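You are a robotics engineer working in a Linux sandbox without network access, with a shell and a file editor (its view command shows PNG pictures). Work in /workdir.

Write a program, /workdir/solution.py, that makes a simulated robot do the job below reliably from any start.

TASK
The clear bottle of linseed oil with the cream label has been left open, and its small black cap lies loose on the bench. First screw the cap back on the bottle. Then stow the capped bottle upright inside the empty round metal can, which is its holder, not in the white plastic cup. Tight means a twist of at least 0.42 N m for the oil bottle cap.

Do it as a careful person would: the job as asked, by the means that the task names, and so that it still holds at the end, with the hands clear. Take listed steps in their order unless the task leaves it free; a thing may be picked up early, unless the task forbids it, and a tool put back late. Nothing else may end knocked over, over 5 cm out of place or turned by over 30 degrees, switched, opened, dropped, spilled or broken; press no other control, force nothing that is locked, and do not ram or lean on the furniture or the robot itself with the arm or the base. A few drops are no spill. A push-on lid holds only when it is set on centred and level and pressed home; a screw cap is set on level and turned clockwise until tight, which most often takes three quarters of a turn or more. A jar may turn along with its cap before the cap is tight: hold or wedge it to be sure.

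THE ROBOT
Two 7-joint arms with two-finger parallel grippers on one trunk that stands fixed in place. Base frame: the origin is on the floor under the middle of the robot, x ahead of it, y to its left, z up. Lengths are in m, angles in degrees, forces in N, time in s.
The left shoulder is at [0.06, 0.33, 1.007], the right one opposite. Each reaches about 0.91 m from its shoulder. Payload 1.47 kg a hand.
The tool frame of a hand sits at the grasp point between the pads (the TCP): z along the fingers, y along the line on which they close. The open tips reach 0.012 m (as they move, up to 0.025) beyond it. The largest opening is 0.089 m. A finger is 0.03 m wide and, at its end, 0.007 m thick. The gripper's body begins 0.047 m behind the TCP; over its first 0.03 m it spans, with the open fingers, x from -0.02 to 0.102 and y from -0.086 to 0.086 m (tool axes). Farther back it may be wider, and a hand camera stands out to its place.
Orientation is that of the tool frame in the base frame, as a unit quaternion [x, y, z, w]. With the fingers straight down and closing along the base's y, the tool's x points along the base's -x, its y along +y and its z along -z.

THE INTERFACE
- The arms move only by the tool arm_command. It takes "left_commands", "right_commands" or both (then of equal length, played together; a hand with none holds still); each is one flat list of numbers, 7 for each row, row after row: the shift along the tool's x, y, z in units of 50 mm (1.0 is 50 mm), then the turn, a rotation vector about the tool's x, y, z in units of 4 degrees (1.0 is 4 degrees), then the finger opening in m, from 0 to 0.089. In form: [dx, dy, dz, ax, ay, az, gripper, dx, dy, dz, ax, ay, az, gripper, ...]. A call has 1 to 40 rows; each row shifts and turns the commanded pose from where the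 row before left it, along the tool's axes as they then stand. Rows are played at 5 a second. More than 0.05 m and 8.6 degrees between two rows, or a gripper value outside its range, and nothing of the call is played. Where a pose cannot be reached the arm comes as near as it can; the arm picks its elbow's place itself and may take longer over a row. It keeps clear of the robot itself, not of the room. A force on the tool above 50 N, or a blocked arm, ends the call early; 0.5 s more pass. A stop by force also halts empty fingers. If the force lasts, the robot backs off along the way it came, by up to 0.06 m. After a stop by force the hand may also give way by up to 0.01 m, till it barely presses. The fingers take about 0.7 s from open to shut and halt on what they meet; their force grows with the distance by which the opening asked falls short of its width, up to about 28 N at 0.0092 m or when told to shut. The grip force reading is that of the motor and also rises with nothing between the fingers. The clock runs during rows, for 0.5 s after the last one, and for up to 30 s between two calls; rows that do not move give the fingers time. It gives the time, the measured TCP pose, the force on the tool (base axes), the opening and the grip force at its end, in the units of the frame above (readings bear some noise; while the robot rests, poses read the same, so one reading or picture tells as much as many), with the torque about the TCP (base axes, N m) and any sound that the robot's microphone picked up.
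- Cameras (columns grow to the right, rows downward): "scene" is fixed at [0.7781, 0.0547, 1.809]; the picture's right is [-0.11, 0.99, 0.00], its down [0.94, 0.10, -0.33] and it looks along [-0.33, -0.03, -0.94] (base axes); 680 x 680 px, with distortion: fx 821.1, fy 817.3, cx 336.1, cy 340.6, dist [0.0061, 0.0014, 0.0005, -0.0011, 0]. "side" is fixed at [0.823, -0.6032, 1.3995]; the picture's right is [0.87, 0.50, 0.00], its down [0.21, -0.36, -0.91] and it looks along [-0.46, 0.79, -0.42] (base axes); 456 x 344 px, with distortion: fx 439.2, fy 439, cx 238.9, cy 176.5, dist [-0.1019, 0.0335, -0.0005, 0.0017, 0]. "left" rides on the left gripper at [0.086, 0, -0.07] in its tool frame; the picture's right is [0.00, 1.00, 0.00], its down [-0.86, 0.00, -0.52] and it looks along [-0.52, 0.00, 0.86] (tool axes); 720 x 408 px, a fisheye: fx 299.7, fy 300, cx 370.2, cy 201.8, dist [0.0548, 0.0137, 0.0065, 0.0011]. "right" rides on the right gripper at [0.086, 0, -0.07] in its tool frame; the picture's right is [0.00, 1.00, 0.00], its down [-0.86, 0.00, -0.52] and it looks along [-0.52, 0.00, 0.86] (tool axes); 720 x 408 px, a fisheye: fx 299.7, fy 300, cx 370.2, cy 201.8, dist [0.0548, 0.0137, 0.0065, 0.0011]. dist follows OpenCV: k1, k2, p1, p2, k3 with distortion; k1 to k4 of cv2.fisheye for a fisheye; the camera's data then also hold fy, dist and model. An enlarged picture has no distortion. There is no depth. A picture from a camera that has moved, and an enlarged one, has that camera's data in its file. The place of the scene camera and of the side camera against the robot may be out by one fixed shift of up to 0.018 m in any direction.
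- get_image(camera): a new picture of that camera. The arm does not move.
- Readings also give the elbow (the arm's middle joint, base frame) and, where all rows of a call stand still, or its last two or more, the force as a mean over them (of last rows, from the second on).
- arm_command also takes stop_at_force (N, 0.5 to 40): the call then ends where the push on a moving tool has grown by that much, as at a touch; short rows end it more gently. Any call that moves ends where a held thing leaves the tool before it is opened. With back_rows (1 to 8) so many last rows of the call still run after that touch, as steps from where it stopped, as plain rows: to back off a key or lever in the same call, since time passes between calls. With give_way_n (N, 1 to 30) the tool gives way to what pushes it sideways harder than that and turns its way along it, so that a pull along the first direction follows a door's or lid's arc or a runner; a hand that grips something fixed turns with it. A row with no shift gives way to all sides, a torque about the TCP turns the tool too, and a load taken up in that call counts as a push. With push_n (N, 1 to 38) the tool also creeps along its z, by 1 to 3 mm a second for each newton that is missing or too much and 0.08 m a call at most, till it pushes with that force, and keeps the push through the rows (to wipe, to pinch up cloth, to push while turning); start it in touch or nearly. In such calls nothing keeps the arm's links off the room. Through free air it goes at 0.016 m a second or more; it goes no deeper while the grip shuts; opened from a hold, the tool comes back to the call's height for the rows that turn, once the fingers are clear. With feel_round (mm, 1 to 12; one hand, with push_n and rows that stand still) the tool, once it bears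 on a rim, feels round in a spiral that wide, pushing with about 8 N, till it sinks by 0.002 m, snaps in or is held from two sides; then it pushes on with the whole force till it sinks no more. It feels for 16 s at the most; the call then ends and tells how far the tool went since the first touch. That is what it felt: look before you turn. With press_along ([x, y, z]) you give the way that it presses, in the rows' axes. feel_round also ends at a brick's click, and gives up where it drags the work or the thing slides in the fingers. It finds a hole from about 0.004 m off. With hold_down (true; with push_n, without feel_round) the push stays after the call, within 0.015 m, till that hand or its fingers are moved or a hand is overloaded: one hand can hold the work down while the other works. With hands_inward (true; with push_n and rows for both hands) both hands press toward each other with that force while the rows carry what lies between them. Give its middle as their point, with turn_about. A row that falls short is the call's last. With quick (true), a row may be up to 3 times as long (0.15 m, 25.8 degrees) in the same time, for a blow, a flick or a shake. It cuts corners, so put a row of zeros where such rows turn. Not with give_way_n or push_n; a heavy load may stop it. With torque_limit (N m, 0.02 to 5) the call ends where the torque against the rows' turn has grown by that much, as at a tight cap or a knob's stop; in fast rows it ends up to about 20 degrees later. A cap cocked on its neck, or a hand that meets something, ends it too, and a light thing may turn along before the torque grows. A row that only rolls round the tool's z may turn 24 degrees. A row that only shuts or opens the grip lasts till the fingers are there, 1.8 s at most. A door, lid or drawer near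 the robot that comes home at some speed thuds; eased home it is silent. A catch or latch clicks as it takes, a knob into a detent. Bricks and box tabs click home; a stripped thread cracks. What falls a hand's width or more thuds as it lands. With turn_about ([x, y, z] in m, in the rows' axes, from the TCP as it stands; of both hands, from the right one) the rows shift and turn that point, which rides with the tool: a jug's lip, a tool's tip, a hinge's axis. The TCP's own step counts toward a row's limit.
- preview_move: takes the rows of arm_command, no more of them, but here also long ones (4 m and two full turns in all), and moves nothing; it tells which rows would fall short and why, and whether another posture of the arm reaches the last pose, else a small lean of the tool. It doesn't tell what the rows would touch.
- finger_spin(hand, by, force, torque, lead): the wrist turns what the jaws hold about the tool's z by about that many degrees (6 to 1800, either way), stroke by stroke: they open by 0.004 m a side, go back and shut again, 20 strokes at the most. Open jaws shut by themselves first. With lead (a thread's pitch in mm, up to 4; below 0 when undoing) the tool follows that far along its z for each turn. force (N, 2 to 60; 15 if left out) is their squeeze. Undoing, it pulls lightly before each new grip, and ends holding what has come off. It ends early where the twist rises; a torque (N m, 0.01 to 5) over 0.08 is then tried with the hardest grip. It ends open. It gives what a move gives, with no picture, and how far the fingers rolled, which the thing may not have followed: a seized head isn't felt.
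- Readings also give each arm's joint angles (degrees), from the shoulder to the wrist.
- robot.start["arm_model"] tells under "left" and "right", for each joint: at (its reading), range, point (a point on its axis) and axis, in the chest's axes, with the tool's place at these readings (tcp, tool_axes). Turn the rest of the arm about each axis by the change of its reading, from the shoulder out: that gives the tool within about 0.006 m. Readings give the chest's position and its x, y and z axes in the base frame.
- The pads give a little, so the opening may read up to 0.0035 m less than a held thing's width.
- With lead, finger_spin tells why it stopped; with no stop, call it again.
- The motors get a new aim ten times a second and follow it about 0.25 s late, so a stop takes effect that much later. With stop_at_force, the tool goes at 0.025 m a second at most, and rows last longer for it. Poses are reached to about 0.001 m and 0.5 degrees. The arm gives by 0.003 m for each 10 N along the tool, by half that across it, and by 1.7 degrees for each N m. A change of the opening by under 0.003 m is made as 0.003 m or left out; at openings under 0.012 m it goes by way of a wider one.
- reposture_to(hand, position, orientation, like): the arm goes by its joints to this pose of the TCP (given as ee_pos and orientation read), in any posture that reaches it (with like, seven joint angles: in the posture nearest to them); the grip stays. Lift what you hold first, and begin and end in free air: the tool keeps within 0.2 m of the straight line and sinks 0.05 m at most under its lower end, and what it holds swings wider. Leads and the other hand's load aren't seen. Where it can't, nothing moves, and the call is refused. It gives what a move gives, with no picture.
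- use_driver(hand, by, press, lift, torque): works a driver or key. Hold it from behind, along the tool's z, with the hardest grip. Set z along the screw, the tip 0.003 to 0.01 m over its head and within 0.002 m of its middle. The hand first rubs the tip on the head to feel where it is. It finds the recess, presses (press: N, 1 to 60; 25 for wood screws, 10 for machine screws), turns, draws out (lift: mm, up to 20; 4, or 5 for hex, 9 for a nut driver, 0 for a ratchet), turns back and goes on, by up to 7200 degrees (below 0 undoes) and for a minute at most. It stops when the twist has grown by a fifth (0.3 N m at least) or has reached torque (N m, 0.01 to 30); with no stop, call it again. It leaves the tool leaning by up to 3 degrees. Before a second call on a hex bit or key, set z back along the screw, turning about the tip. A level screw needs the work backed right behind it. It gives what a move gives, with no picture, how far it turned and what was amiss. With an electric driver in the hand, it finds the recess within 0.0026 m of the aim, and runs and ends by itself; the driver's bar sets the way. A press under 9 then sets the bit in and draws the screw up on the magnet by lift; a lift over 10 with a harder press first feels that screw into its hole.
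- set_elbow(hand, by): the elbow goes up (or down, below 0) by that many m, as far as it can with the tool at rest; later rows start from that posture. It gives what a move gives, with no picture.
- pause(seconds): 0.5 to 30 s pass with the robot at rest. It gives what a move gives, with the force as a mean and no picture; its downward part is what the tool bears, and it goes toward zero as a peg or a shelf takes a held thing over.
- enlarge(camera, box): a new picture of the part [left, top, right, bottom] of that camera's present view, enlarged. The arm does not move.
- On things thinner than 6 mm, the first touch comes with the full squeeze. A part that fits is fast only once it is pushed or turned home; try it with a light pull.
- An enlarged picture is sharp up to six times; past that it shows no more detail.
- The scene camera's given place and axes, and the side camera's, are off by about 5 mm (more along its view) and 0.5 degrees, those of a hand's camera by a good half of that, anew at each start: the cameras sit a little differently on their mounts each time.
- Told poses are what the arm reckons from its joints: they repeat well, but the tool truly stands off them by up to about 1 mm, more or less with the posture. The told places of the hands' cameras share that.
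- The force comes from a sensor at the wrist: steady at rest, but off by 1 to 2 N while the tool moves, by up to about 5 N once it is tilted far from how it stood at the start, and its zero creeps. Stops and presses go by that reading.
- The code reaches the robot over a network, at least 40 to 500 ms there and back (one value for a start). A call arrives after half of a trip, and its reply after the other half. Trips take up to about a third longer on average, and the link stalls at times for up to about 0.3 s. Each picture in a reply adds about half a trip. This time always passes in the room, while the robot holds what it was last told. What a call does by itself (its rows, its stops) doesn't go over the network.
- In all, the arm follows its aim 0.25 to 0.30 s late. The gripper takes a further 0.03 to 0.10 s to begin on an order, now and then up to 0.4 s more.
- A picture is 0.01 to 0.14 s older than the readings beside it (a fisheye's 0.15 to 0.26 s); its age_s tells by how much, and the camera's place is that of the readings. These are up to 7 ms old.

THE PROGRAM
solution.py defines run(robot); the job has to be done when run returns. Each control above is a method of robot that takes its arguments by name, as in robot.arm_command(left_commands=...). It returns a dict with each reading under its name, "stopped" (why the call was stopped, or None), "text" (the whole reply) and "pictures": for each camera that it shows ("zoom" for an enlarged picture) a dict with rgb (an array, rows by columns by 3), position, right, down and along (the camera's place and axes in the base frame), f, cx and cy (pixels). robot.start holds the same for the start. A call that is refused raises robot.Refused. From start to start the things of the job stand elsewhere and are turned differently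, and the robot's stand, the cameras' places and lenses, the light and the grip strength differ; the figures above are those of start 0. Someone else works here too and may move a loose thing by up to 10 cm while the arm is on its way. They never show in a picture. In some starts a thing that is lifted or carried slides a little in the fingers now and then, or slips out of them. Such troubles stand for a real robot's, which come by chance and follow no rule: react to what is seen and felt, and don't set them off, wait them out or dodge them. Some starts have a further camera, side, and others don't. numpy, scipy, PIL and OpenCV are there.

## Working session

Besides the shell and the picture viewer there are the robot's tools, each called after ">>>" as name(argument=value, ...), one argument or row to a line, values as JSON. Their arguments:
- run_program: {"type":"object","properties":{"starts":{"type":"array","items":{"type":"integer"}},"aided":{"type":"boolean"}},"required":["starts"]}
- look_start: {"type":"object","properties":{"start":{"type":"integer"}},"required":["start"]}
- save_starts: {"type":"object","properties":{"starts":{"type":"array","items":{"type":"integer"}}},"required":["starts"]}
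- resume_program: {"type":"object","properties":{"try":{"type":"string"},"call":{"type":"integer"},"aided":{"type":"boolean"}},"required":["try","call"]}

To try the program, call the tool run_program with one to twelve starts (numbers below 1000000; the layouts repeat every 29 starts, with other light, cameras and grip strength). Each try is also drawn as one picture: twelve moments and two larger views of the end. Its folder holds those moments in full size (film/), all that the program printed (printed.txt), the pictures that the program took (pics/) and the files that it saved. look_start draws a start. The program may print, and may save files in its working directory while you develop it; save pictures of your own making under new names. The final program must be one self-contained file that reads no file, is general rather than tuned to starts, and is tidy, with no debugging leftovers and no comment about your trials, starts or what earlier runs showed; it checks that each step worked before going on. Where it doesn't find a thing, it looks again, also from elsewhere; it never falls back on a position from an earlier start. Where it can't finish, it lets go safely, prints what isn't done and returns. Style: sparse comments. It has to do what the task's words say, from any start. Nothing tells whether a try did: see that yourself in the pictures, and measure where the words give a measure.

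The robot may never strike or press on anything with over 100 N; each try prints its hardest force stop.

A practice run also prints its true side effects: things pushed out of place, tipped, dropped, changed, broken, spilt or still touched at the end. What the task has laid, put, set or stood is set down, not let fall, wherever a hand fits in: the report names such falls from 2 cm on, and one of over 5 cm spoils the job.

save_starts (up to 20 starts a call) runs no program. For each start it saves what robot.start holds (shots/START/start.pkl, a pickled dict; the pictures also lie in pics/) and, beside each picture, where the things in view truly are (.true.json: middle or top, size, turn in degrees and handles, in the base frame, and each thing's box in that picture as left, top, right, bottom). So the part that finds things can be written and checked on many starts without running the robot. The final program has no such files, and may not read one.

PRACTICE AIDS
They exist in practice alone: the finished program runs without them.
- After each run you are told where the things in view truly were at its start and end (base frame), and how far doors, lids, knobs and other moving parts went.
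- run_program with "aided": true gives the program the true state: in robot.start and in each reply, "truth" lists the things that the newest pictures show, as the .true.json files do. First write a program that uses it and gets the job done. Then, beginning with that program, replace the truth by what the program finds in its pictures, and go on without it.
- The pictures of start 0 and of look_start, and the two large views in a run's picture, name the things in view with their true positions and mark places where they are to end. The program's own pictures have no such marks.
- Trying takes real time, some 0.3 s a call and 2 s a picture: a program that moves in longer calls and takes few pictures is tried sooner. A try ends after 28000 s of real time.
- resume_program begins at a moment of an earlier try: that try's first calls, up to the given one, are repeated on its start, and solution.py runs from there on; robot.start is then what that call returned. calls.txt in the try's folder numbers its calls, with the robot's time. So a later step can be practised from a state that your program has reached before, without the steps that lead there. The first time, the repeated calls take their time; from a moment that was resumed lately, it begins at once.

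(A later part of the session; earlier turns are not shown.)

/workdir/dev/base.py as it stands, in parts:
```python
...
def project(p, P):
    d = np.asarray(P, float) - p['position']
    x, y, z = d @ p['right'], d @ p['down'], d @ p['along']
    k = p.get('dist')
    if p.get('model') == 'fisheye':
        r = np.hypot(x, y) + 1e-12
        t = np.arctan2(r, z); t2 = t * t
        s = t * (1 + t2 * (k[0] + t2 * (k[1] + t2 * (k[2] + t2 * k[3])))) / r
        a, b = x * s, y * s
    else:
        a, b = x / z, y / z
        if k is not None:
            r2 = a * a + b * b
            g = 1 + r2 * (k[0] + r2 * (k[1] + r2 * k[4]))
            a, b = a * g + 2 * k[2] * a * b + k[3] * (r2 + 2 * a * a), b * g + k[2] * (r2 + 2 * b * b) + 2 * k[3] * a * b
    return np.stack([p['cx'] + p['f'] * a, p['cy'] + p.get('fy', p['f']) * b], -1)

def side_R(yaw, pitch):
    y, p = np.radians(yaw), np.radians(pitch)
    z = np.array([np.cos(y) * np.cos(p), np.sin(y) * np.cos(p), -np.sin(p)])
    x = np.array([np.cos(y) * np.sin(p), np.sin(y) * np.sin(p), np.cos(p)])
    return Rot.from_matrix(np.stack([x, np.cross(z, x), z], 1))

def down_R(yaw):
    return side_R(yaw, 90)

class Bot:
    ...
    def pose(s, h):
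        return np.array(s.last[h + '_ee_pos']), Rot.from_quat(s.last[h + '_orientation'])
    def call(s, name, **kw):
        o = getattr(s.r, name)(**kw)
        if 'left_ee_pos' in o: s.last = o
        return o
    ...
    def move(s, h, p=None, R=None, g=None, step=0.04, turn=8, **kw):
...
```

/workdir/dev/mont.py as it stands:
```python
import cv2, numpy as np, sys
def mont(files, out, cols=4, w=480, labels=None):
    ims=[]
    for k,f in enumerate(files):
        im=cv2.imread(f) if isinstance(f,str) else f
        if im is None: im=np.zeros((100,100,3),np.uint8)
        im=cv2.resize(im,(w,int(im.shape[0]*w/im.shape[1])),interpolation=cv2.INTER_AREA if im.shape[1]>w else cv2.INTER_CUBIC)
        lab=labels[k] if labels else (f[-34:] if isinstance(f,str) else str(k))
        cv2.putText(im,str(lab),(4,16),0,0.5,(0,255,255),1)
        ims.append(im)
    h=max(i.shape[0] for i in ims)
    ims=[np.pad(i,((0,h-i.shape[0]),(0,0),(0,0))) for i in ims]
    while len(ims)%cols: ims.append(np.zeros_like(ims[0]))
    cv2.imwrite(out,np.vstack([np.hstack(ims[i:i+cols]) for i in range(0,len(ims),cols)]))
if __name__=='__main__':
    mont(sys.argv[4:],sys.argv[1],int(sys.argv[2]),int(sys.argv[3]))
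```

```bash
cd /workdir; cat dev/base.py > solution.py; cat >> solution.py <<'E'

def run(robot):
    b = Bot(robot)
    sc = robot.start['pictures']['scene']
    c = sc['position'] + sc['along'] * 0.68
    z = sc['right'] * 0.8 + sc['down'] * 0.6
    x = -sc['along']
    R = Rot.from_matrix(np.stack([x, np.cross(z, x), z], 1))
    p = c + z * 0.13
    b.move('left', [0.3, 0.45, 1.25])
    o = b.call('reposture_to', hand='right', position=p.tolist(), orientation=R.as_quat().tolist())
    rec = []
    for g in (0.089, 0.06, 0.034):
        o = b.move('right', p, R, g=g)
        rec.append((dict(o), b.call('get_image', camera='scene')['pictures']['scene']))
    for a in (90, -90):
        R2 = R * Rot.from_euler('z', a, degrees=True)
        o = b.move('right', p, R2)
        rec.append((dict(o), b.call('get_image', camera='scene')['pictures']['scene']))
        b.move('right', p, R)
    pickle.dump(rec, open('rec.pkl', 'wb'))
E
cat > /tmp/b.py <<'E'
import sys, json; sys.path.insert(0,'dev')
from base import *
def load(f):
    p=json.load(open(f[:-4]+'.json')); p={k:(np.array(v) if isinstance(v,list) else v) for k,v in p.items()}
    p['rgb']=cv2.imread(f)[...,::-1].copy(); return p
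ims=[]
for f in ['runs/003_start0/pics/004_zoom.png','runs/003_start0/pics/005_zoom.png']:
    p=load(f); im=p['rgb'][...,::-1].copy(); print(im.shape,p['f'])
    c=np.array([0.692,0.105,0]); d=c-p['position']; d[2]=0; d/=np.linalg.norm(d); n=np.array([-d[1],d[0],0])
    for z in np.arange(0.88,1.055,0.01):
        a=project(p,c+[0,0,z]+n*0.03); bb=project(p,c+[0,0,z]+n*0.04)
        cv2.line(im,tuple(a.round().astype(int)),tuple(bb.round().astype(int)),(0,255,0),1); cv2.putText(im,'%d'%round((z-0.88)*1000),tuple((bb+[-30,4]).astype(int)),0,0.4,(0,255,255),1)
        a=project(p,c+[0,0,z]); cv2.circle(im,tuple(a.round().astype(int)),1,(0,255,0),-1)
    ims.append(im)
from mont import mont
mont(ims,'/tmp/m.png',2,900)
E
python3 /tmp/b.py
```

```text
Traceback (most recent call last):
  File "/tmp/b.py", line 8, in <module>
    p=load(f); im=p['rgb'][...,::-1].copy(); print(im.shape,p['f'])
  File "/tmp/b.py", line 4, in load
    p=json.load(open(f[:-4]+'.json')); p={k:(np.array(v) if isinstance(v,list) else v) for k,v in p.items()}
                ~~~~^^^^^^^^^^^^^^^^
FileNotFoundError: [Errno 2] No such file or directory: 'runs/003_start0/pics/004_zoom.json'
```

>>> run_program(
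  starts=[0],
  aided=true,
)

```text
start 0: the program ran to its end; ended at 21 s after 14 calls; force stops 0; side effects: none; picture: runs/004_start0/film.png
truly, at the start (base frame, m): linseed oil bottle middle [0.692, 0.105, 0.964], turned -152.0 degrees; quench can middle [0.532, -0.164, 0.925], turned 55.0 degrees; oil bottle cap middle [0.6, 0.25, 0.888], turned 180.0 degrees; mixing cup middle [0.68, 0.0, 0.918], turned 180.0 degrees
truly, at the end (base frame, m): linseed oil bottle middle [0.692, 0.105, 0.964], turned -152.0 degrees; quench can middle [0.532, -0.164, 0.925], turned 55.0 degrees; oil bottle cap middle [0.6, 0.25, 0.888], turned 180.0 degrees; mixing cup middle [0.68, 0.0, 0.918], turned 180.0 degrees; vice screw bar middle [0.408, 0.67, 0.926], turned to 0.0 degrees (shut 0.0, open 200.0); vice jaw middle [0.483, 0.67, 0.95], slid to -0.0 (shut 0.0, open 0.08)
truly, parts that move: vice screw bar turns from 0 (shut) to 200 (open) degrees: 0 at the start, 0 to 0 on the way, 0 at the end; vice jaw slides from 0 (shut) to 80 (open) mm: -0 at the start, -0 to -0 on the way, -0 at the end
move left [0.3  0.45 1.25] err [ 0.2 -0.3 -0.9] 0.26 None F [0.5, 0.4, 0.1] M [-0.07, 0.07, -0.01] w 0.0887 0.1 [62.3, -48.5, -33.1, 91.4, -30.9, 127.5, -161.2] t 2.0
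move right [0.6175 0.1423 1.1413] err [0.2 0.2 0.5] 0.2 None F [0.0, 0.3, -0.4] M [0.06, -0.02, -0.01] w 0.0887 0.0 [26.2, 18.2, 14.5, 92.4, 107.2, 20.2, -101.8] t 5.7
move right [0.6175 0.1423 1.1413] err [-0.6 -0.3 -0.7] 0.31 None F [0.3, 0.5, -0.2] M [0.03, 0.0, 0.01] w 0.06 0.0 [26.1, 18.1, 14.6, 92.8, 108.6, 20.6, -103.0] t 7.1
move right [0.6175 0.1423 1.1413] err [0.5 0.  0.3] 0.43 None F [0.4, 0.0, -0.1] M [0.02, 0.02, 0.04] w 0.0339 0.1 [26.2, 18.2, 14.5, 92.4, 106.3, 20.2, -100.6] t 8.5
move right [0.6175 0.1423 1.1413] err [ 0.6  0.1 -0.6] 0.4 None F [0.0, 0.3, 0.1] M [0.0, 0.01, -0.02] w 0.0339 0.1 [20.5, 18.9, 21.5, 92.2, 107.8, 18.8, -13.8] t 11.6
move right [0.6175 0.1423 1.1413] err [-0.6 -0.2 -0. ] 0.45 None F [0.0, 0.1, -0.1] M [0.02, 0.01, 0.0] w 0.0339 0.1 [26.3, 18.1, 14.6, 92.5, 107.6, 19.7, -102.2] t 14.7
move right [0.6175 0.1423 1.1413] err [-0.5  0.2  1.1] 0.32 None F [0.2, 0.1, 0.0] M [0.0, 0.01, 0.04] w 0.0339 0.1 [91.7, 36.1, -73.2, 96.8, 124.1, 48.4, -174.8] t 17.8
move right [0.6175 0.1423 1.1413] err [ 0.2 -0.9 -0.8] 0.66 None F [0.4, 0.1, 0.1] M [-0.01, 0.03, 0.05] w 0.0339 0.1 [83.0, 26.6, -57.2, 95.8, 120.0, 39.1, -91.7] t 20.9
```

View /tmp/m.png

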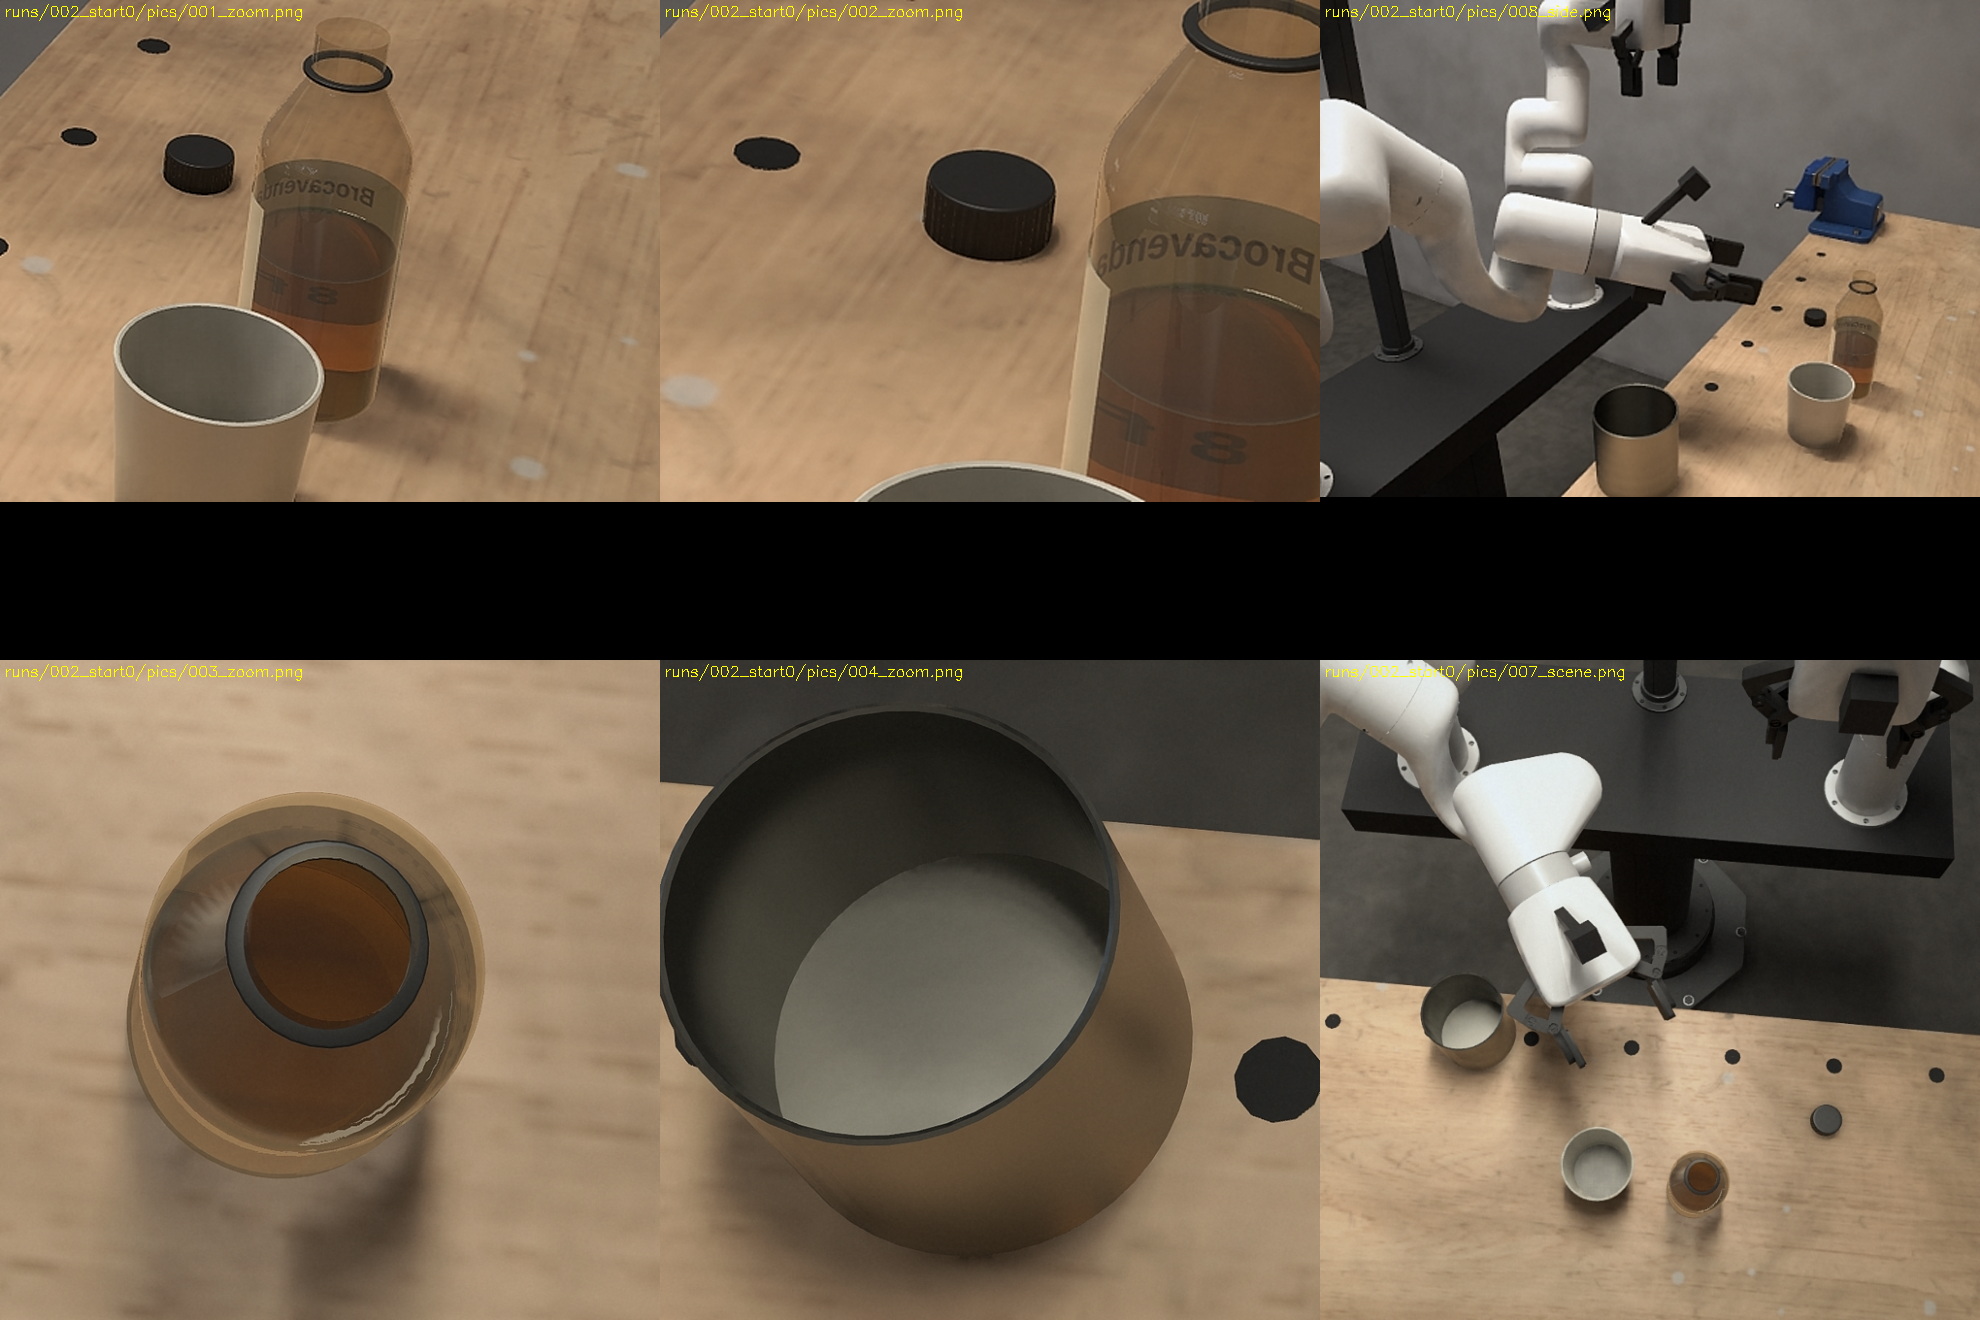

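```bash
cd /workdir; ls runs/003_start0/pics runs/004_start0 | tr '\n' ' '
cat > dev/util.py <<'E'
import sys, json, glob
import numpy as np, cv2
from mont import mont
def load(f):
    p=json.load(open(f[:-4]+'.json')); p={k:(np.array(v) if isinstance(v,list) else v) for k,v in p.items()}
    p['rgb']=cv2.imread(f)[...,::-1].copy(); return p
E
sed -i "s#for f in \['runs.*#import glob\nfor f in sorted(glob.glob('runs/003_start0/pics/*zoom.png')):#" /tmp/b.py; python3 /tmp/b.py
cat > /tmp/g.py <<'E'
import sys; sys.path.insert(0,'dev')
from base import *; from util import *
rec=pickle.load(open('runs/004_start0/rec.pkl','rb'))
ims=[]
for i,(o,p) in enumerate(rec):
    if i==4: continue
    R=Rot.from_quat(o['right_orientation']); t=np.array(o['right_ee_pos'])
    s=2400
    zs=np.arange(-0.34,0.05,1/s); ws=np.arange(0.13,-0.13,-1/s)
    Z,W=np.meshgrid(zs,ws)
    P=np.stack([0*Z,W,Z],-1) if i<3 else np.stack([W,0*Z,Z],-1)
    uv=project(p,t+P@R.as_matrix().T).astype(np.float32)
    im=cv2.remap(p['rgb'][...,::-1],uv[...,0],uv[...,1],cv2.INTER_CUBIC)
    im=(255*(im/255.)**0.6).astype(np.uint8)
    for z in np.arange(-0.32,0.05,0.02):
        x=int((z+0.34)*s); cv2.putText(im,'%d'%round(z*100),(x-10,im.shape[0]-5),0,0.4,(0,255,255),1)
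        for w in np.arange(-0.12,0.13,0.02):
            y=int((0.13-w)*s); cv2.circle(im,(x,y),2,(0,255,0),-1); cv2.putText(im,'%d'%round(w*100),(2,y+4),0,0.4,(0,255,255),1)
    ims.append(im)
mont(ims,'/tmp/m2.png',2,ims[0].shape[1])
E
python3 /tmp/g.py
```

```text
runs/003_start0/pics: 000_left.json 000_left.png 000_right.json 000_right.png 000_scene.json 000_scene.png 000_side.json 000_side.png 004_right.json 004_right.png 005_zoom.json 005_zoom.png 006_zoom.json 006_zoom.png  runs/004_start0: calls.txt film film.png pics printed.txt rec.pkl solution.py (720, 720, 3) 969.1
(720, 720, 3) 2366.5
```

View /tmp/m.png

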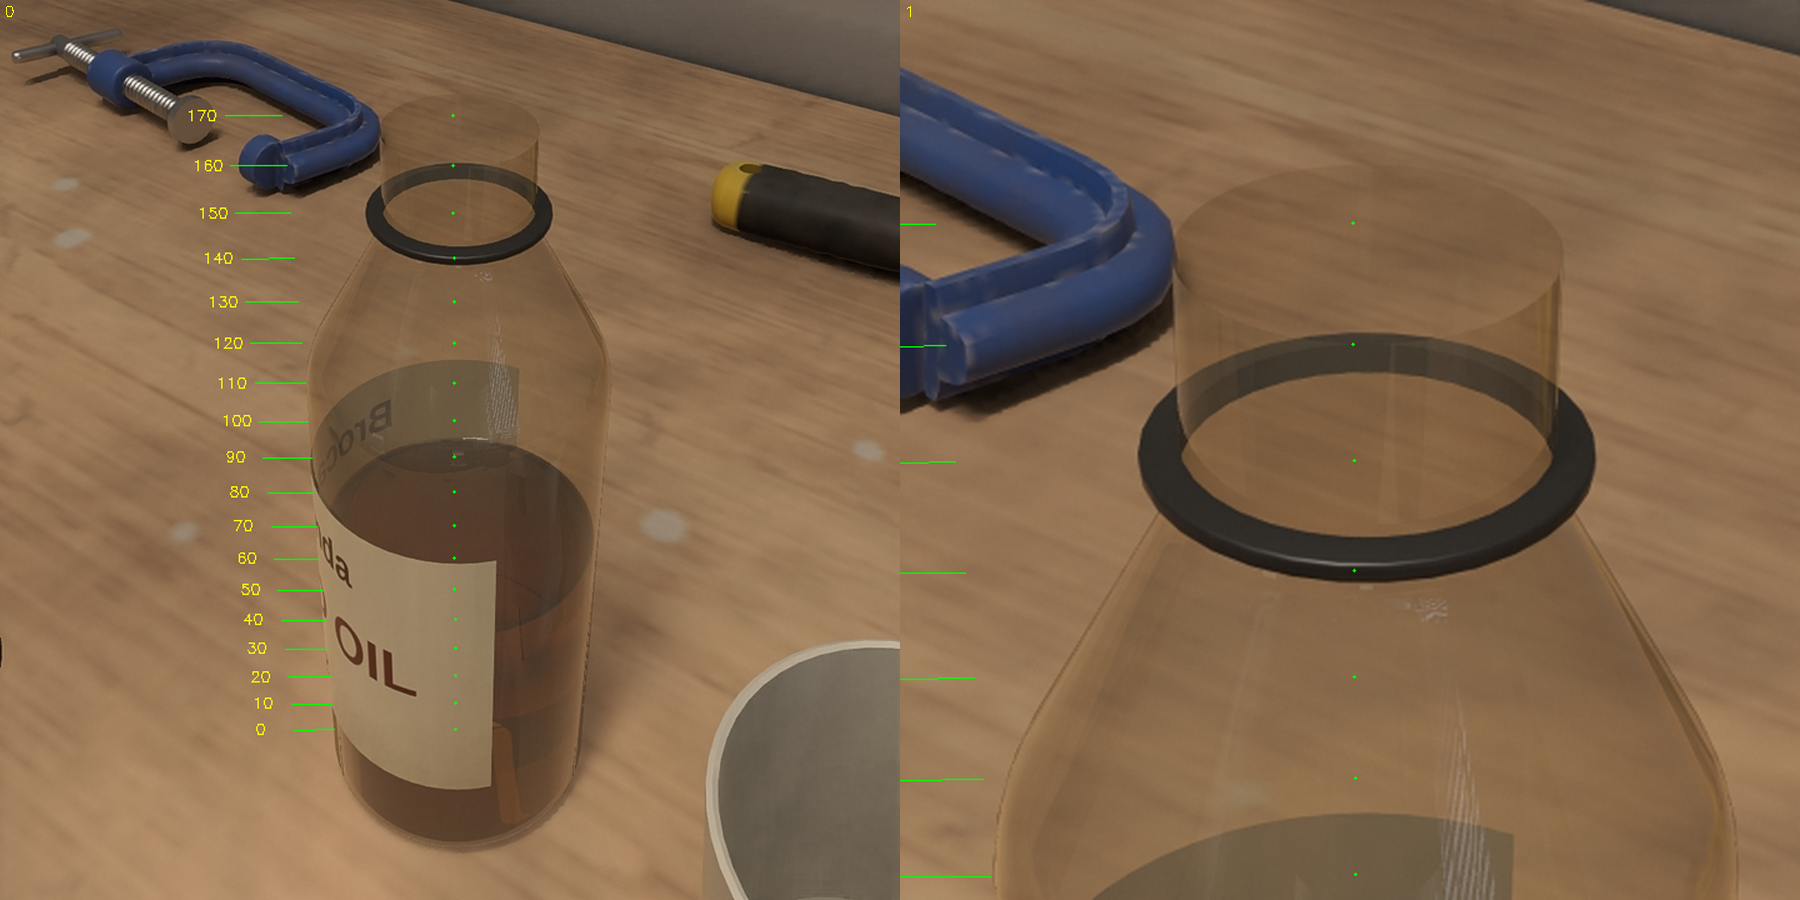

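View /tmp/m2.png

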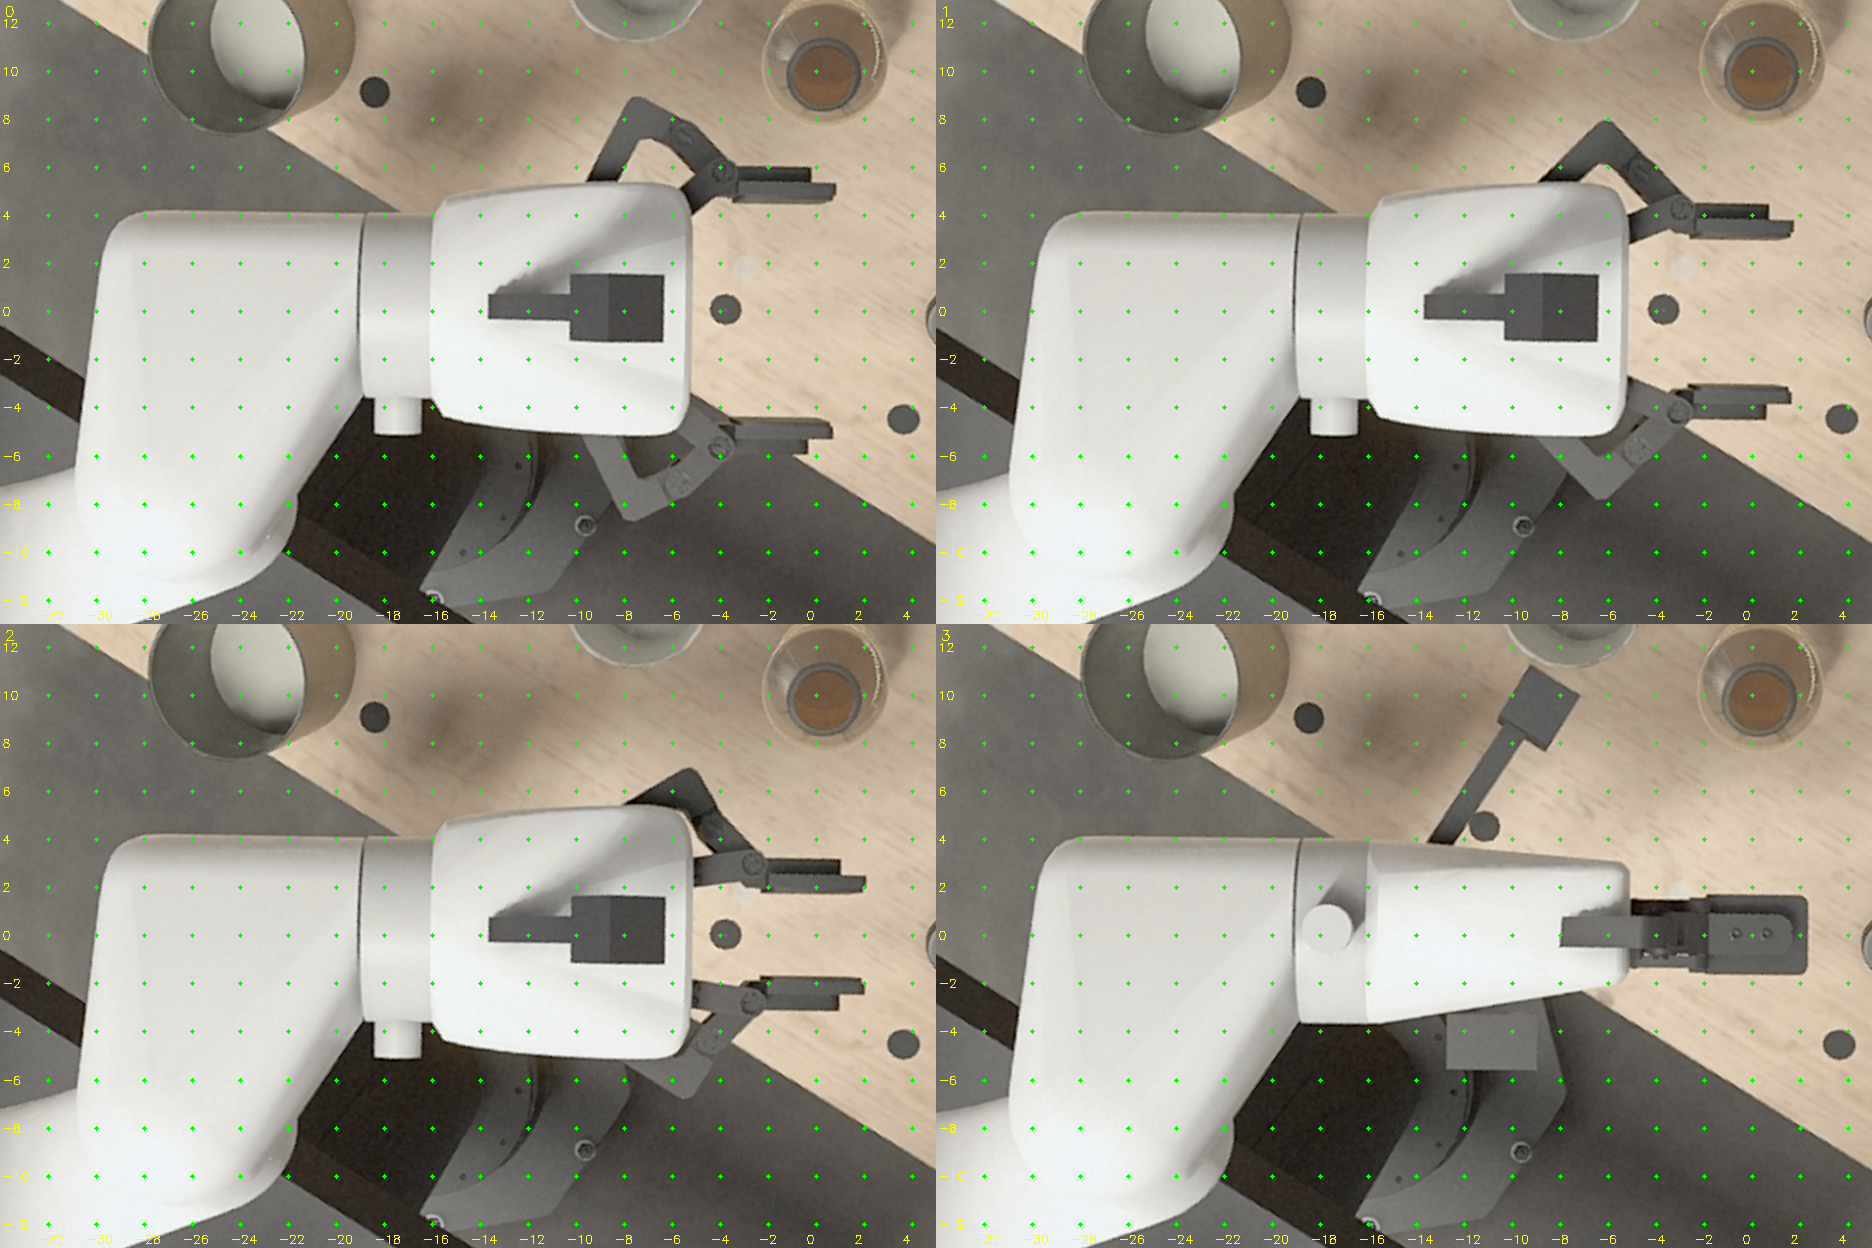

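```bash
cd /workdir; cat >> dev/base.py <<'E'

def fk(m, q):
    R, t = np.eye(3), np.zeros(3)
    pts, axes = [], []
    for a, p, d in zip(np.array(m['axis']), np.array(m['point']), np.radians(np.array(q) - m['at'])):
        pts.append(R @ p + t); axes.append(R @ a)
        r = cv2.Rodrigues(a / np.linalg.norm(a) * d)[0]
        t = t + R @ (p - r @ p); R = R @ r
    return R @ m['tcp'] + t, R @ np.array(m['tool_axes']).T, np.array(pts), np.array(axes)

def ik(m, p, R, q):
    q = np.array(q, float); lo, hi = np.array(m['range']).T
    p = np.array(p) - [0, 0, 1.007]; R = R.as_matrix()
    for _ in range(150):
        t, M, pts, axes = fk(m, q)
        e = np.r_[p - t, 0.3 * Rot.from_matrix(R @ M.T).as_rotvec()]
        if np.linalg.norm(e) < 3e-4: return q
        J = np.vstack([np.cross(axes, t - pts).T, 0.3 * axes.T])
        d = np.degrees(J.T @ np.linalg.solve(J @ J.T + 3e-4 * np.eye(6), e))
        q = np.clip(q + d * min(1, 12 / np.abs(d).max()), lo + 3, hi - 3)
    return None

def repost(b, h, p, R):
    m = b.r.start['arm_model'][h]
    sg = -1 if h == 'left' else 1
    az = np.degrees(np.arctan2(p[1] - m['point'][0][1], p[0] - 0.06))
    q = ik(m, p, R, [sg * az, 10, 0, 70, 0, 10, 0])
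    print('ik', q if q is None else q.round())
    o = b.call('reposture_to', hand=h, position=list(map(float, p)), orientation=R.as_quat().tolist(), like=q.tolist())
    print('repost', o[h + '_joint angles'], o['stopped'], o['t'])
E
cat dev/base.py > solution.py; cat >> solution.py <<'E'

def tr(b, cam='scene'):
    o = b.call('get_image', camera=cam)
    print([(t['name'], t['centre'], t.get('yaw'), t.get('tilt')) for t in o['truth'] if 'oil' in t['name']])

def run(robot):
    b = Bot(robot)
    B = np.array([0.692, 0.105, 0.88]); W = np.array([0.57, 0.09, 0.88])
    R = side_R(-20, 30)
    g = B + [0, 0, 0.095] - R.apply([0, 0, 0.003])
    repost(b, 'left', g - R.apply([0, 0, 0.12]) + [0, 0, 0.05], R)
    b.move('left', g - R.apply([0, 0, 0.08]), R)
    for i in range(3):
        print(b.call('pause', seconds=0.5)['left_ee_pos'])
    for i in range(3):
        print('zero', b.call('arm_command', left_commands=[0, 0, 0, 0, 0, 0, 0.089])['left_ee_pos'])
    for s in (1, 1, 1, 1, -1, -1, -1, -1):
        print('step', b.call('arm_command', left_commands=[0, s * 0.006, 0, 0, 0, 0, 0.089])['left_ee_pos'])
    tr(b, 'left')
    b.move('left', g, R, step=0.015)
    tr(b, 'left')
    b.move('left', g=0.066)
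    b.move('left', g=0.045)
    b.move('left', g + [0, 0, 0.008], R, step=0.004)
    print(b.call('pause', seconds=0.5)['text'])
    b.move('left', g + [0, 0, 0.008] + W - B, R, step=0.012)
    tr(b, 'left')
    o = b.move('left', g + [0, 0, -0.004] + W - B, R, step=0.001, stop_at_force=3)
    print(o['text'])
    b.move('left', g=0.089)
    b.move('left', g + W - B - R.apply([0, 0, 0.09]), R, step=0.02)
    tr(b)
    b.move('left', b.pose('left')[0] + [0, 0.06, 0.1], R)
    C = np.array([0.6, 0.25, 0.88])
    b.move('left', C + [0, 0, 0.22], down_R(0), g=0.06)
    b.move('left', C + [0, 0, 0.08], down_R(0), g=0.05)
    tr(b, 'left')
    b.move('left', C + [0, 0, 0.03], down_R(0))
    o = b.move('left', C + [0, 0, 0.018], down_R(0), step=0.001, stop_at_force=3)
    b.move('left', C + [0, 0, 0.027], down_R(0))
    b.move('left', g=0.028)
    b.move('left', g=0.05)
    b.move('left', C + [0, 0, 0.027], down_R(90))
    b.move('left', g=0.02)
    tr(b, 'left')
    b.move('left', C + [0, 0, 0.04], down_R(90))
    R = side_R(30, 8)
    g = W + [0, 0, 0.07]
    repost(b, 'right', g - R.apply([0, 0, 0.10]) + [0, 0, 0.12], R)
    b.move('right', g - R.apply([0, 0, 0.08]), R, step=0.02)
    tr(b, 'right')
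    b.move('right', g, R, step=0.015)
    b.move('right', g=0.066)
    b.move('right', g=0.0)
    tr(b, 'right'); tr(b, 'side')
    b.move('left', C + [0, 0, 0.235], down_R(90))
    b.move('left', W + [0, 0, 0.235], down_R(120))
    tr(b, 'left'); tr(b, 'side'); tr(b, 'right')
E
```

```text
(no output)
```

>>> run_program(
  starts=[0],
  aided=true,
)

```text
start 0: the program ran to its end; ended at 64 s after 55 calls; force stops 0; side effects: oil bottle is still touched; oil bottle/cap is still touched; picture: runs/005_start0/film.png
truly, at the start (base frame, m): linseed oil bottle middle [0.692, 0.105, 0.964], turned -152.0 degrees; quench can middle [0.532, -0.164, 0.925], turned 55.0 degrees; oil bottle cap middle [0.6, 0.25, 0.888], turned 180.0 degrees; mixing cup middle [0.68, 0.0, 0.918], turned 180.0 degrees
truly, at the end (base frame, m): linseed oil bottle middle [0.569, 0.09, 0.964], turned -152.0 degrees; quench can middle [0.532, -0.164, 0.925], turned 55.0 degrees; oil bottle cap middle [0.569, 0.09, 1.096], turned -150.0 degrees; mixing cup middle [0.68, 0.0, 0.918], turned 180.0 degrees; rubber mallet middle [0.96, 0.0, 0.909], turned -90.0 degrees
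truly, parts that move: left side bench drawer slides from 0 (shut) to 385 (open) mm: 0 at the start, 0 to 0 on the way, 0 at the end; vice jaw slides from 0 (shut) to 80 (open) mm: -0 at the start, -0 to -0 on the way, -0 at the end
.0 None F [-0.2, 0.2, -0.1] M [-0.03, -0.03, 0.0] w 0.0496 0.2 [-35.2, 25.1, 50.3, 104.4, -22.2, 60.4, 24.0] t 44.4
move left [0.6   0.25  0.907] err [-0.2  0.4  0.2] 0.42 None F [0.3, 0.3, 0.3] M [-0.04, 0.05, 0.01] w 0.0496 0.1 [-22.5, 21.0, 34.8, 104.1, -13.3, 59.1, 107.4] t 47.4
move left [0.5998 0.2504 0.9072] err [ 0.2 -1.   0.1] 0.18 None F [0.2, 0.1, 0.6] M [0.02, 0.02, 0.0] w 0.0336 28.1 [-22.3, 21.0, 34.8, 104.0, -13.5, 59.3, 107.7] t 48.4
[('linseed oil bottle', [0.569, 0.09, 0.964], -152.0, 0), ('oil bottle cap', [0.6, 0.25, 0.888], 180.0, 0)]
move left [0.6  0.25 0.92] err [ 0.5  0.3 -0.5] 0.26 None F [0.3, 0.2, 0.1] M [-0.03, 0.05, 0.0] w 0.0336 27.7 [-22.4, 20.2, 34.8, 102.9, -12.8, 61.0, 107.1] t 49.4
ik [-13.  15.  72. 141.  35. -60. -31.]
repost [-52.3, -44.2, 83.0, 146.1, -9.9, -45.5, 50.4] None 53.9
move right [0.5014 0.0504 0.9611] err [ 0.6 -0.8  0.3] 0.05 None F [0.5, 0.4, -0.2] M [0.01, 0.02, -0.02] w 0.0887 0.2 [-71.6, -60.8, 108.1, 142.5, 6.3, -58.8, 55.5] t 55.9
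[('linseed oil bottle', [0.569, 0.09, 0.964], -152.0, 0), ('oil bottle cap', [0.6, 0.251, 0.9], 180.0, 0)]
move right [0.57 0.09 0.95] err [ 0.  -0.4  0. ] 0.08 None F [0.6, 0.1, 0.0] M [0.01, 0.04, 0.04] w 0.0887 0.0 [-83.7, -65.8, 111.9, 125.3, 4.9, -53.3, 57.0] t 57.8
move right [0.57   0.0896 0.95  ] err [-0.2  0.9  0.1] 0.11 None F [0.9, 0.2, -0.1] M [0.01, 0.03, 0.05] w 0.0661 0.0 [-83.7, -65.8, 112.0, 125.2, 5.0, -53.1, 57.0] t 58.8
move right [0.5698 0.0905 0.9501] err [ 0.1 -0.1  0.1] 0.0 None F [0.8, 0.2, -0.1] M [0.03, 0.04, 0.04] w 0.0592 27.7 [-83.7, -65.8, 112.0, 125.2, 5.0, -53.1, 57.0] t 60.4
[('linseed oil bottle', [0.569, 0.09, 0.964], -152.0, 0), ('oil bottle cap', [0.6, 0.251, 0.9], 180.0, 0)]
[('linseed oil bottle', [0.569, 0.09, 0.964], -152.0, 0), ('oil bottle cap', [0.6, 0.251, 0.9], 180.0, 0)]
move left [0.6   0.25  1.115] err [-0.8 -1.2 -0.7] 0.32 None F [-0.1, 0.8, -0.4] M [-0.1, -0.01, 0.0] w 0.0336 27.9 [-17.6, 17.8, 34.2, 73.0, -10.2, 92.1, 104.9] t 62.1
move left [0.57  0.09  1.115] err [-0.2  0.8  0.6] 0.3 None F [0.3, 0.5, -0.2] M [-0.06, 0.05, 0.0] w 0.0336 27.8 [0.3, 22.9, 35.7, 66.4, -13.3, 94.3, 152.7] t 63.7
[('linseed oil bottle', [0.569, 0.09, 0.964], -152.0, 0), ('oil bottle cap', [0.57, 0.09, 1.096], -150.0, 0)]
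[('linseed oil bottle', [0.569, 0.09, 0.964], -152.0, 0), ('oil bottle cap', [0.569, 0.09, 1.096], -150.0, 0)]
[('linseed oil bottle', [0.569, 0.09, 0.964], -152.0, 0), ('oil bottle cap', [0.569, 0.09, 1.096], -150.0, 0)]
```

```bash
cd /workdir; grep -v '^right_\|^chest\|_elbow\|_orientation' runs/005_start0/printed.txt | head -60 | cut -c1-200; P=runs/005_start0/pics; ls $P/*.png | tail -8; python3 dev/mont.py /tmp/m.png 2 800 $(ls $P/*.png | tail -7 | sed -n '1p;2p;5p;6p;7p') $(ls $P/*.png | tail -8 | head -1)
```

```text
ik [ 23. -10.  -3. 140.   2. -10.  -3.]
repost [22.7, -10.2, -2.3, 139.9, 4.2, -9.6, -4.0] None 3.5
move left [0.6245 0.1296 1.0165] err [0.2 0.4 0.3] 0.32 None F [0.5, -1.1, -0.3] M [0.01, -0.03, 0.04] w 0.0887 0.1 [27.7, 4.5, -10.3, 137.3, -7.3, -22.0, 6.0] t 4.7
[0.6246, 0.13, 1.017]
[0.6247, 0.13, 1.0169]
[0.6247, 0.13, 1.0169]
zero [0.6247, 0.13, 1.0169]
zero [0.6246, 0.13, 1.0169]
zero [0.6247, 0.13, 1.0169]
step [0.6247, 0.13, 1.0169]
step [0.6247, 0.13, 1.0169]
step [0.625, 0.1287, 1.0171]
step [0.625, 0.1287, 1.017]
step [0.625, 0.1287, 1.0171]
step [0.625, 0.1287, 1.0171]
step [0.6247, 0.1299, 1.0172]
step [0.6248, 0.1299, 1.0172]
[('linseed oil bottle', [0.692, 0.105, 0.964], -152.0, 0), ('oil bottle cap', [0.6, 0.25, 0.888], 180.0, 0)]
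move left [0.6896 0.1059 0.9765] err [ 1.1 -0.4  0.3] 0.3 None F [0.7, -0.8, -0.8] M [-0.03, -0.07, 0.0] w 0.0887 0.1 [25.7, 20.7, -8.5, 122.9, -8.1, -23.8, 8.8] t 18.4
[('linseed oil bottle', [0.692, 0.105, 0.964], -152.0, 0), ('oil bottle cap', [0.6, 0.25, 0.888], 180.0, 0)]
move left [0.6907 0.1055 0.9768] err [-0.2  0.2 -0.3] 0.16 None F [0.4, -0.9, -0.6] M [-0.01, -0.06, 0.03] w 0.0661 0.0 [25.7, 20.7, -8.6, 122.9, -8.1, -23.9, 8.8] t 19.7
move left [0.6905 0.1057 0.9765] err [-0.1 -0.2  0. ] 0.0 None F [0.0, -1.4, -0.7] M [-0.01, -0.11, 0.05] w 0.058 28.0 [25.7, 20.7, -8.6, 123.0, -8.1, -23.9, 8.8] t 20.7
move left [0.6896 0.1059 0.9845] err [-0.3  0.  -0.2] 0.22 None F [0.5, -0.9, -2.2] M [0.01, -0.01, 0.02] w 0.058 27.2 [25.6, 19.5, -8.5, 123.1, -8.2, -22.8, 8.8] t 21.9
t: 22.9
left_ee_pos: [0.6893, 0.1058, 0.9839]
left_ft_force: [0.5, -1.1, -2.3]
left_mean force: [0.51, -0.93, -2.37]
left_moment: [0.01, -0.03, 0.04]
left_gripper_width: 0.058
left_grasp_force: 28.0
left_joint angles: [25.6, 19.5, -8.4, 123.1, -8.2, -22.8, 8.8]
move left [0.5676 0.0909 0.9845] err [0.5 1.5 0.8] 0.53 None F [0.5, -0.7, -2.0] M [0.01, 0.0, 0.01] w 0.058 28.1 [45.1, 3.5, -13.7, 145.3, 19.2, -29.4, -9.9] t 25.7
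[('linseed oil bottle', [0.569, 0.091, 0.973], -152.0, 1), ('oil bottle cap', [0.6, 0.25, 0.888], 180.0, 0)]
move left [0.5676 0.0909 0.9725] err [0.  0.1 4.1] 0.31 stopped in row 12 (left hand): the force on the tool changed by as much as was asked; the commanded pose now lies on the row's line, as far alon
t: 28.8
left_ee_pos: [0.5676, 0.091, 0.9766]
left_ft_force: [0.2, -1.2, -0.3]
left_moment: [0.0, -0.11, 0.03]
left_gripper_width: 0.058
left_grasp_force: 28.1
left_joint angles: [44.5, 5.1, -13.5, 145.7, 17.0, -31.3, -8.2]
left joints allow a turn about the tool's z of: [170.0, -190.0]
stopped in row 12 (left hand): the force on the tool changed by as much as was asked; the commanded pose now lies on the row's line, as far along as the tool got
move left [0.5676 0.091  0.9766] err [0.  0.1 0. ] 0.0 None F [-0.1, -0.9, -0.5] M [0.0, -0.09, 0.05] w 0.0884 0.1 [44.5, 5.1, -13.5, 145.7, 17.1, -31.3, -8.2] t 30.0
move left [0.4943 0.1175 1.0215] err [-1.3 -1.1  1.8] 0.09 None F [-0.2, -1.4, 0.2] M [0.04, -0.05, 0.09] w 0.0884 0.0 [42.8, -15.4, -0.8, 155.2, 48.0, -26.0, -33.8] t 31.6
[('linseed oil bottle', [0.569, 0.09, 0.964], -152.0, 0), ('oil bottle cap', [0.6, 0.25, 0.888], 180.0, 0)]
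move left [0.493  0.1764 1.1233] err [ 0.6  0.9 -2. ] 0.3 None F [-0.1, -1.1, 0.0] M [0.04, -0.05, 0.08] w 0.0884 0.0 [-2.1, -37.9, 26.2, 149.1, 60.0, 9.8, -46.5] t 32.9
move left [0.6  0.25 1.1 ] err [ 0.2 -1.2  1.1] 0.36 None F [0.2, 0.3, 0.1] M [-0.04, 0.03, 0.0] w 0.0597 0.1 [-32.6, 21.6, 54.4, 76.1, -17.4, 90.6, 19.6] t 35.9
move left [0.6  0.25 0.96] err [-0.3  0.3 -0.2] 0.36 None F [0.0, -0.1, 0.0] M [0.02, -0.01, 0.0] w 0.0496 0.0 [-35.0, 22.1, 51.0, 98.6, -18.2, 68.4, 20.7] t 38.1
[('linseed oil bottle', [0.569, 0.09, 0.964], -152.0, 0), ('oil bottle cap', [0.6, 0.25, 0.888], 180.0, 0)]
move left [0.6  0.25 0.91] err [-0.5 -0.1 -0.4] 0.16 None F [0.1, -0.2, 0.1] M [0.04, 0.01, 0.0] w 0.0496 0.0 [-35.2, 25.6, 50.5, 103.4, -22.2, 61.7, 23.4] t 39.3
move left [0.6   0.25  0.898] err [0.9 0.4 4.9] 0.16 stopped in row 9 (left hand): the force on the tool changed by as much as was asked; the commanded pose now lies on the row's line, as far along as
move left [0.6   0.25  0.907] err [-0.6  0.1  0. ] 0.58 None F [-0.2, 0.4, 0.0] M [-0.06, -0.04, 0.0] w 0.0496 0.0 [-35.2, 25.1, 50.3, 104.4, -22.2, 60.4, 24.0] t 42.4
move left [0.5994 0.2501 0.907 ] err [-0.1  0.1  0. ] 0.0 None F [0.1, 0.2, -0.1] M [-0.03, 0.01, 0.0] w 0.0331 13.6 [-35.2, 25.1, 50.3, 104.4, -22.2, 60.4, 24.0] t 43.4
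move left [0.5993 0.2502 0.907 ] err [ 0.  -0.1  0. ] 0.0 None F [-0.2, 0.2, -0.1] M [-0.03, -0.03, 0.0] w 0.0496 0.2 [-35.2, 25.1, 50.3, 104.4, -22.2, 60.4, 24.0] t 44.4
move left [0.6   0.25  0.907] err [-0.2  0.4  0.2] 0.42 None F [0.3, 0.3, 0.3] M [-0.04, 0.05, 0.01] w 0.0496 0.1 [-22.5, 21.0, 34.8, 104.1, -13.3, 59.1, 107.4] t 47.4
move left [0.5998 0.2504 0.9072] err [ 0.2 -1.   0.1] 0.18 None F [0.2, 0.1, 0.6] M [0.02, 0.02, 0.0] w 0.0336 28.1 [-22.3, 21.0, 34.8, 104.0, -13.5, 59.3, 107.7] t 48.4
[('linseed oil bottle', [0.569, 0.09, 0.964], -152.0, 0), ('oil bottle cap', [0.6, 0.25, 0.888], 180.0, 0)]
move left [0.6  0.25 0.92] err [ 0.5  0.3 -0.5] 0.26 None F [0.3, 0.2, 0.1] M [-0.03, 0.05, 0.0] w 0.0336 27.7 [-22.4, 20.2, 34.8, 102.9, -12.8, 61.0, 107.1] t 49.4
ik [-13.  15.  72. 141.  35. -60. -31.]
runs/005_start0/pics/039_left.png
runs/005_start0/pics/048_left.png
runs/005_start0/pics/054_right.png
runs/005_start0/pics/058_right.png
runs/005_start0/pics/059_side.png
runs/005_start0/pics/063_left.png
runs/005_start0/pics/064_side.png
runs/005_start0/pics/065_right.png
```

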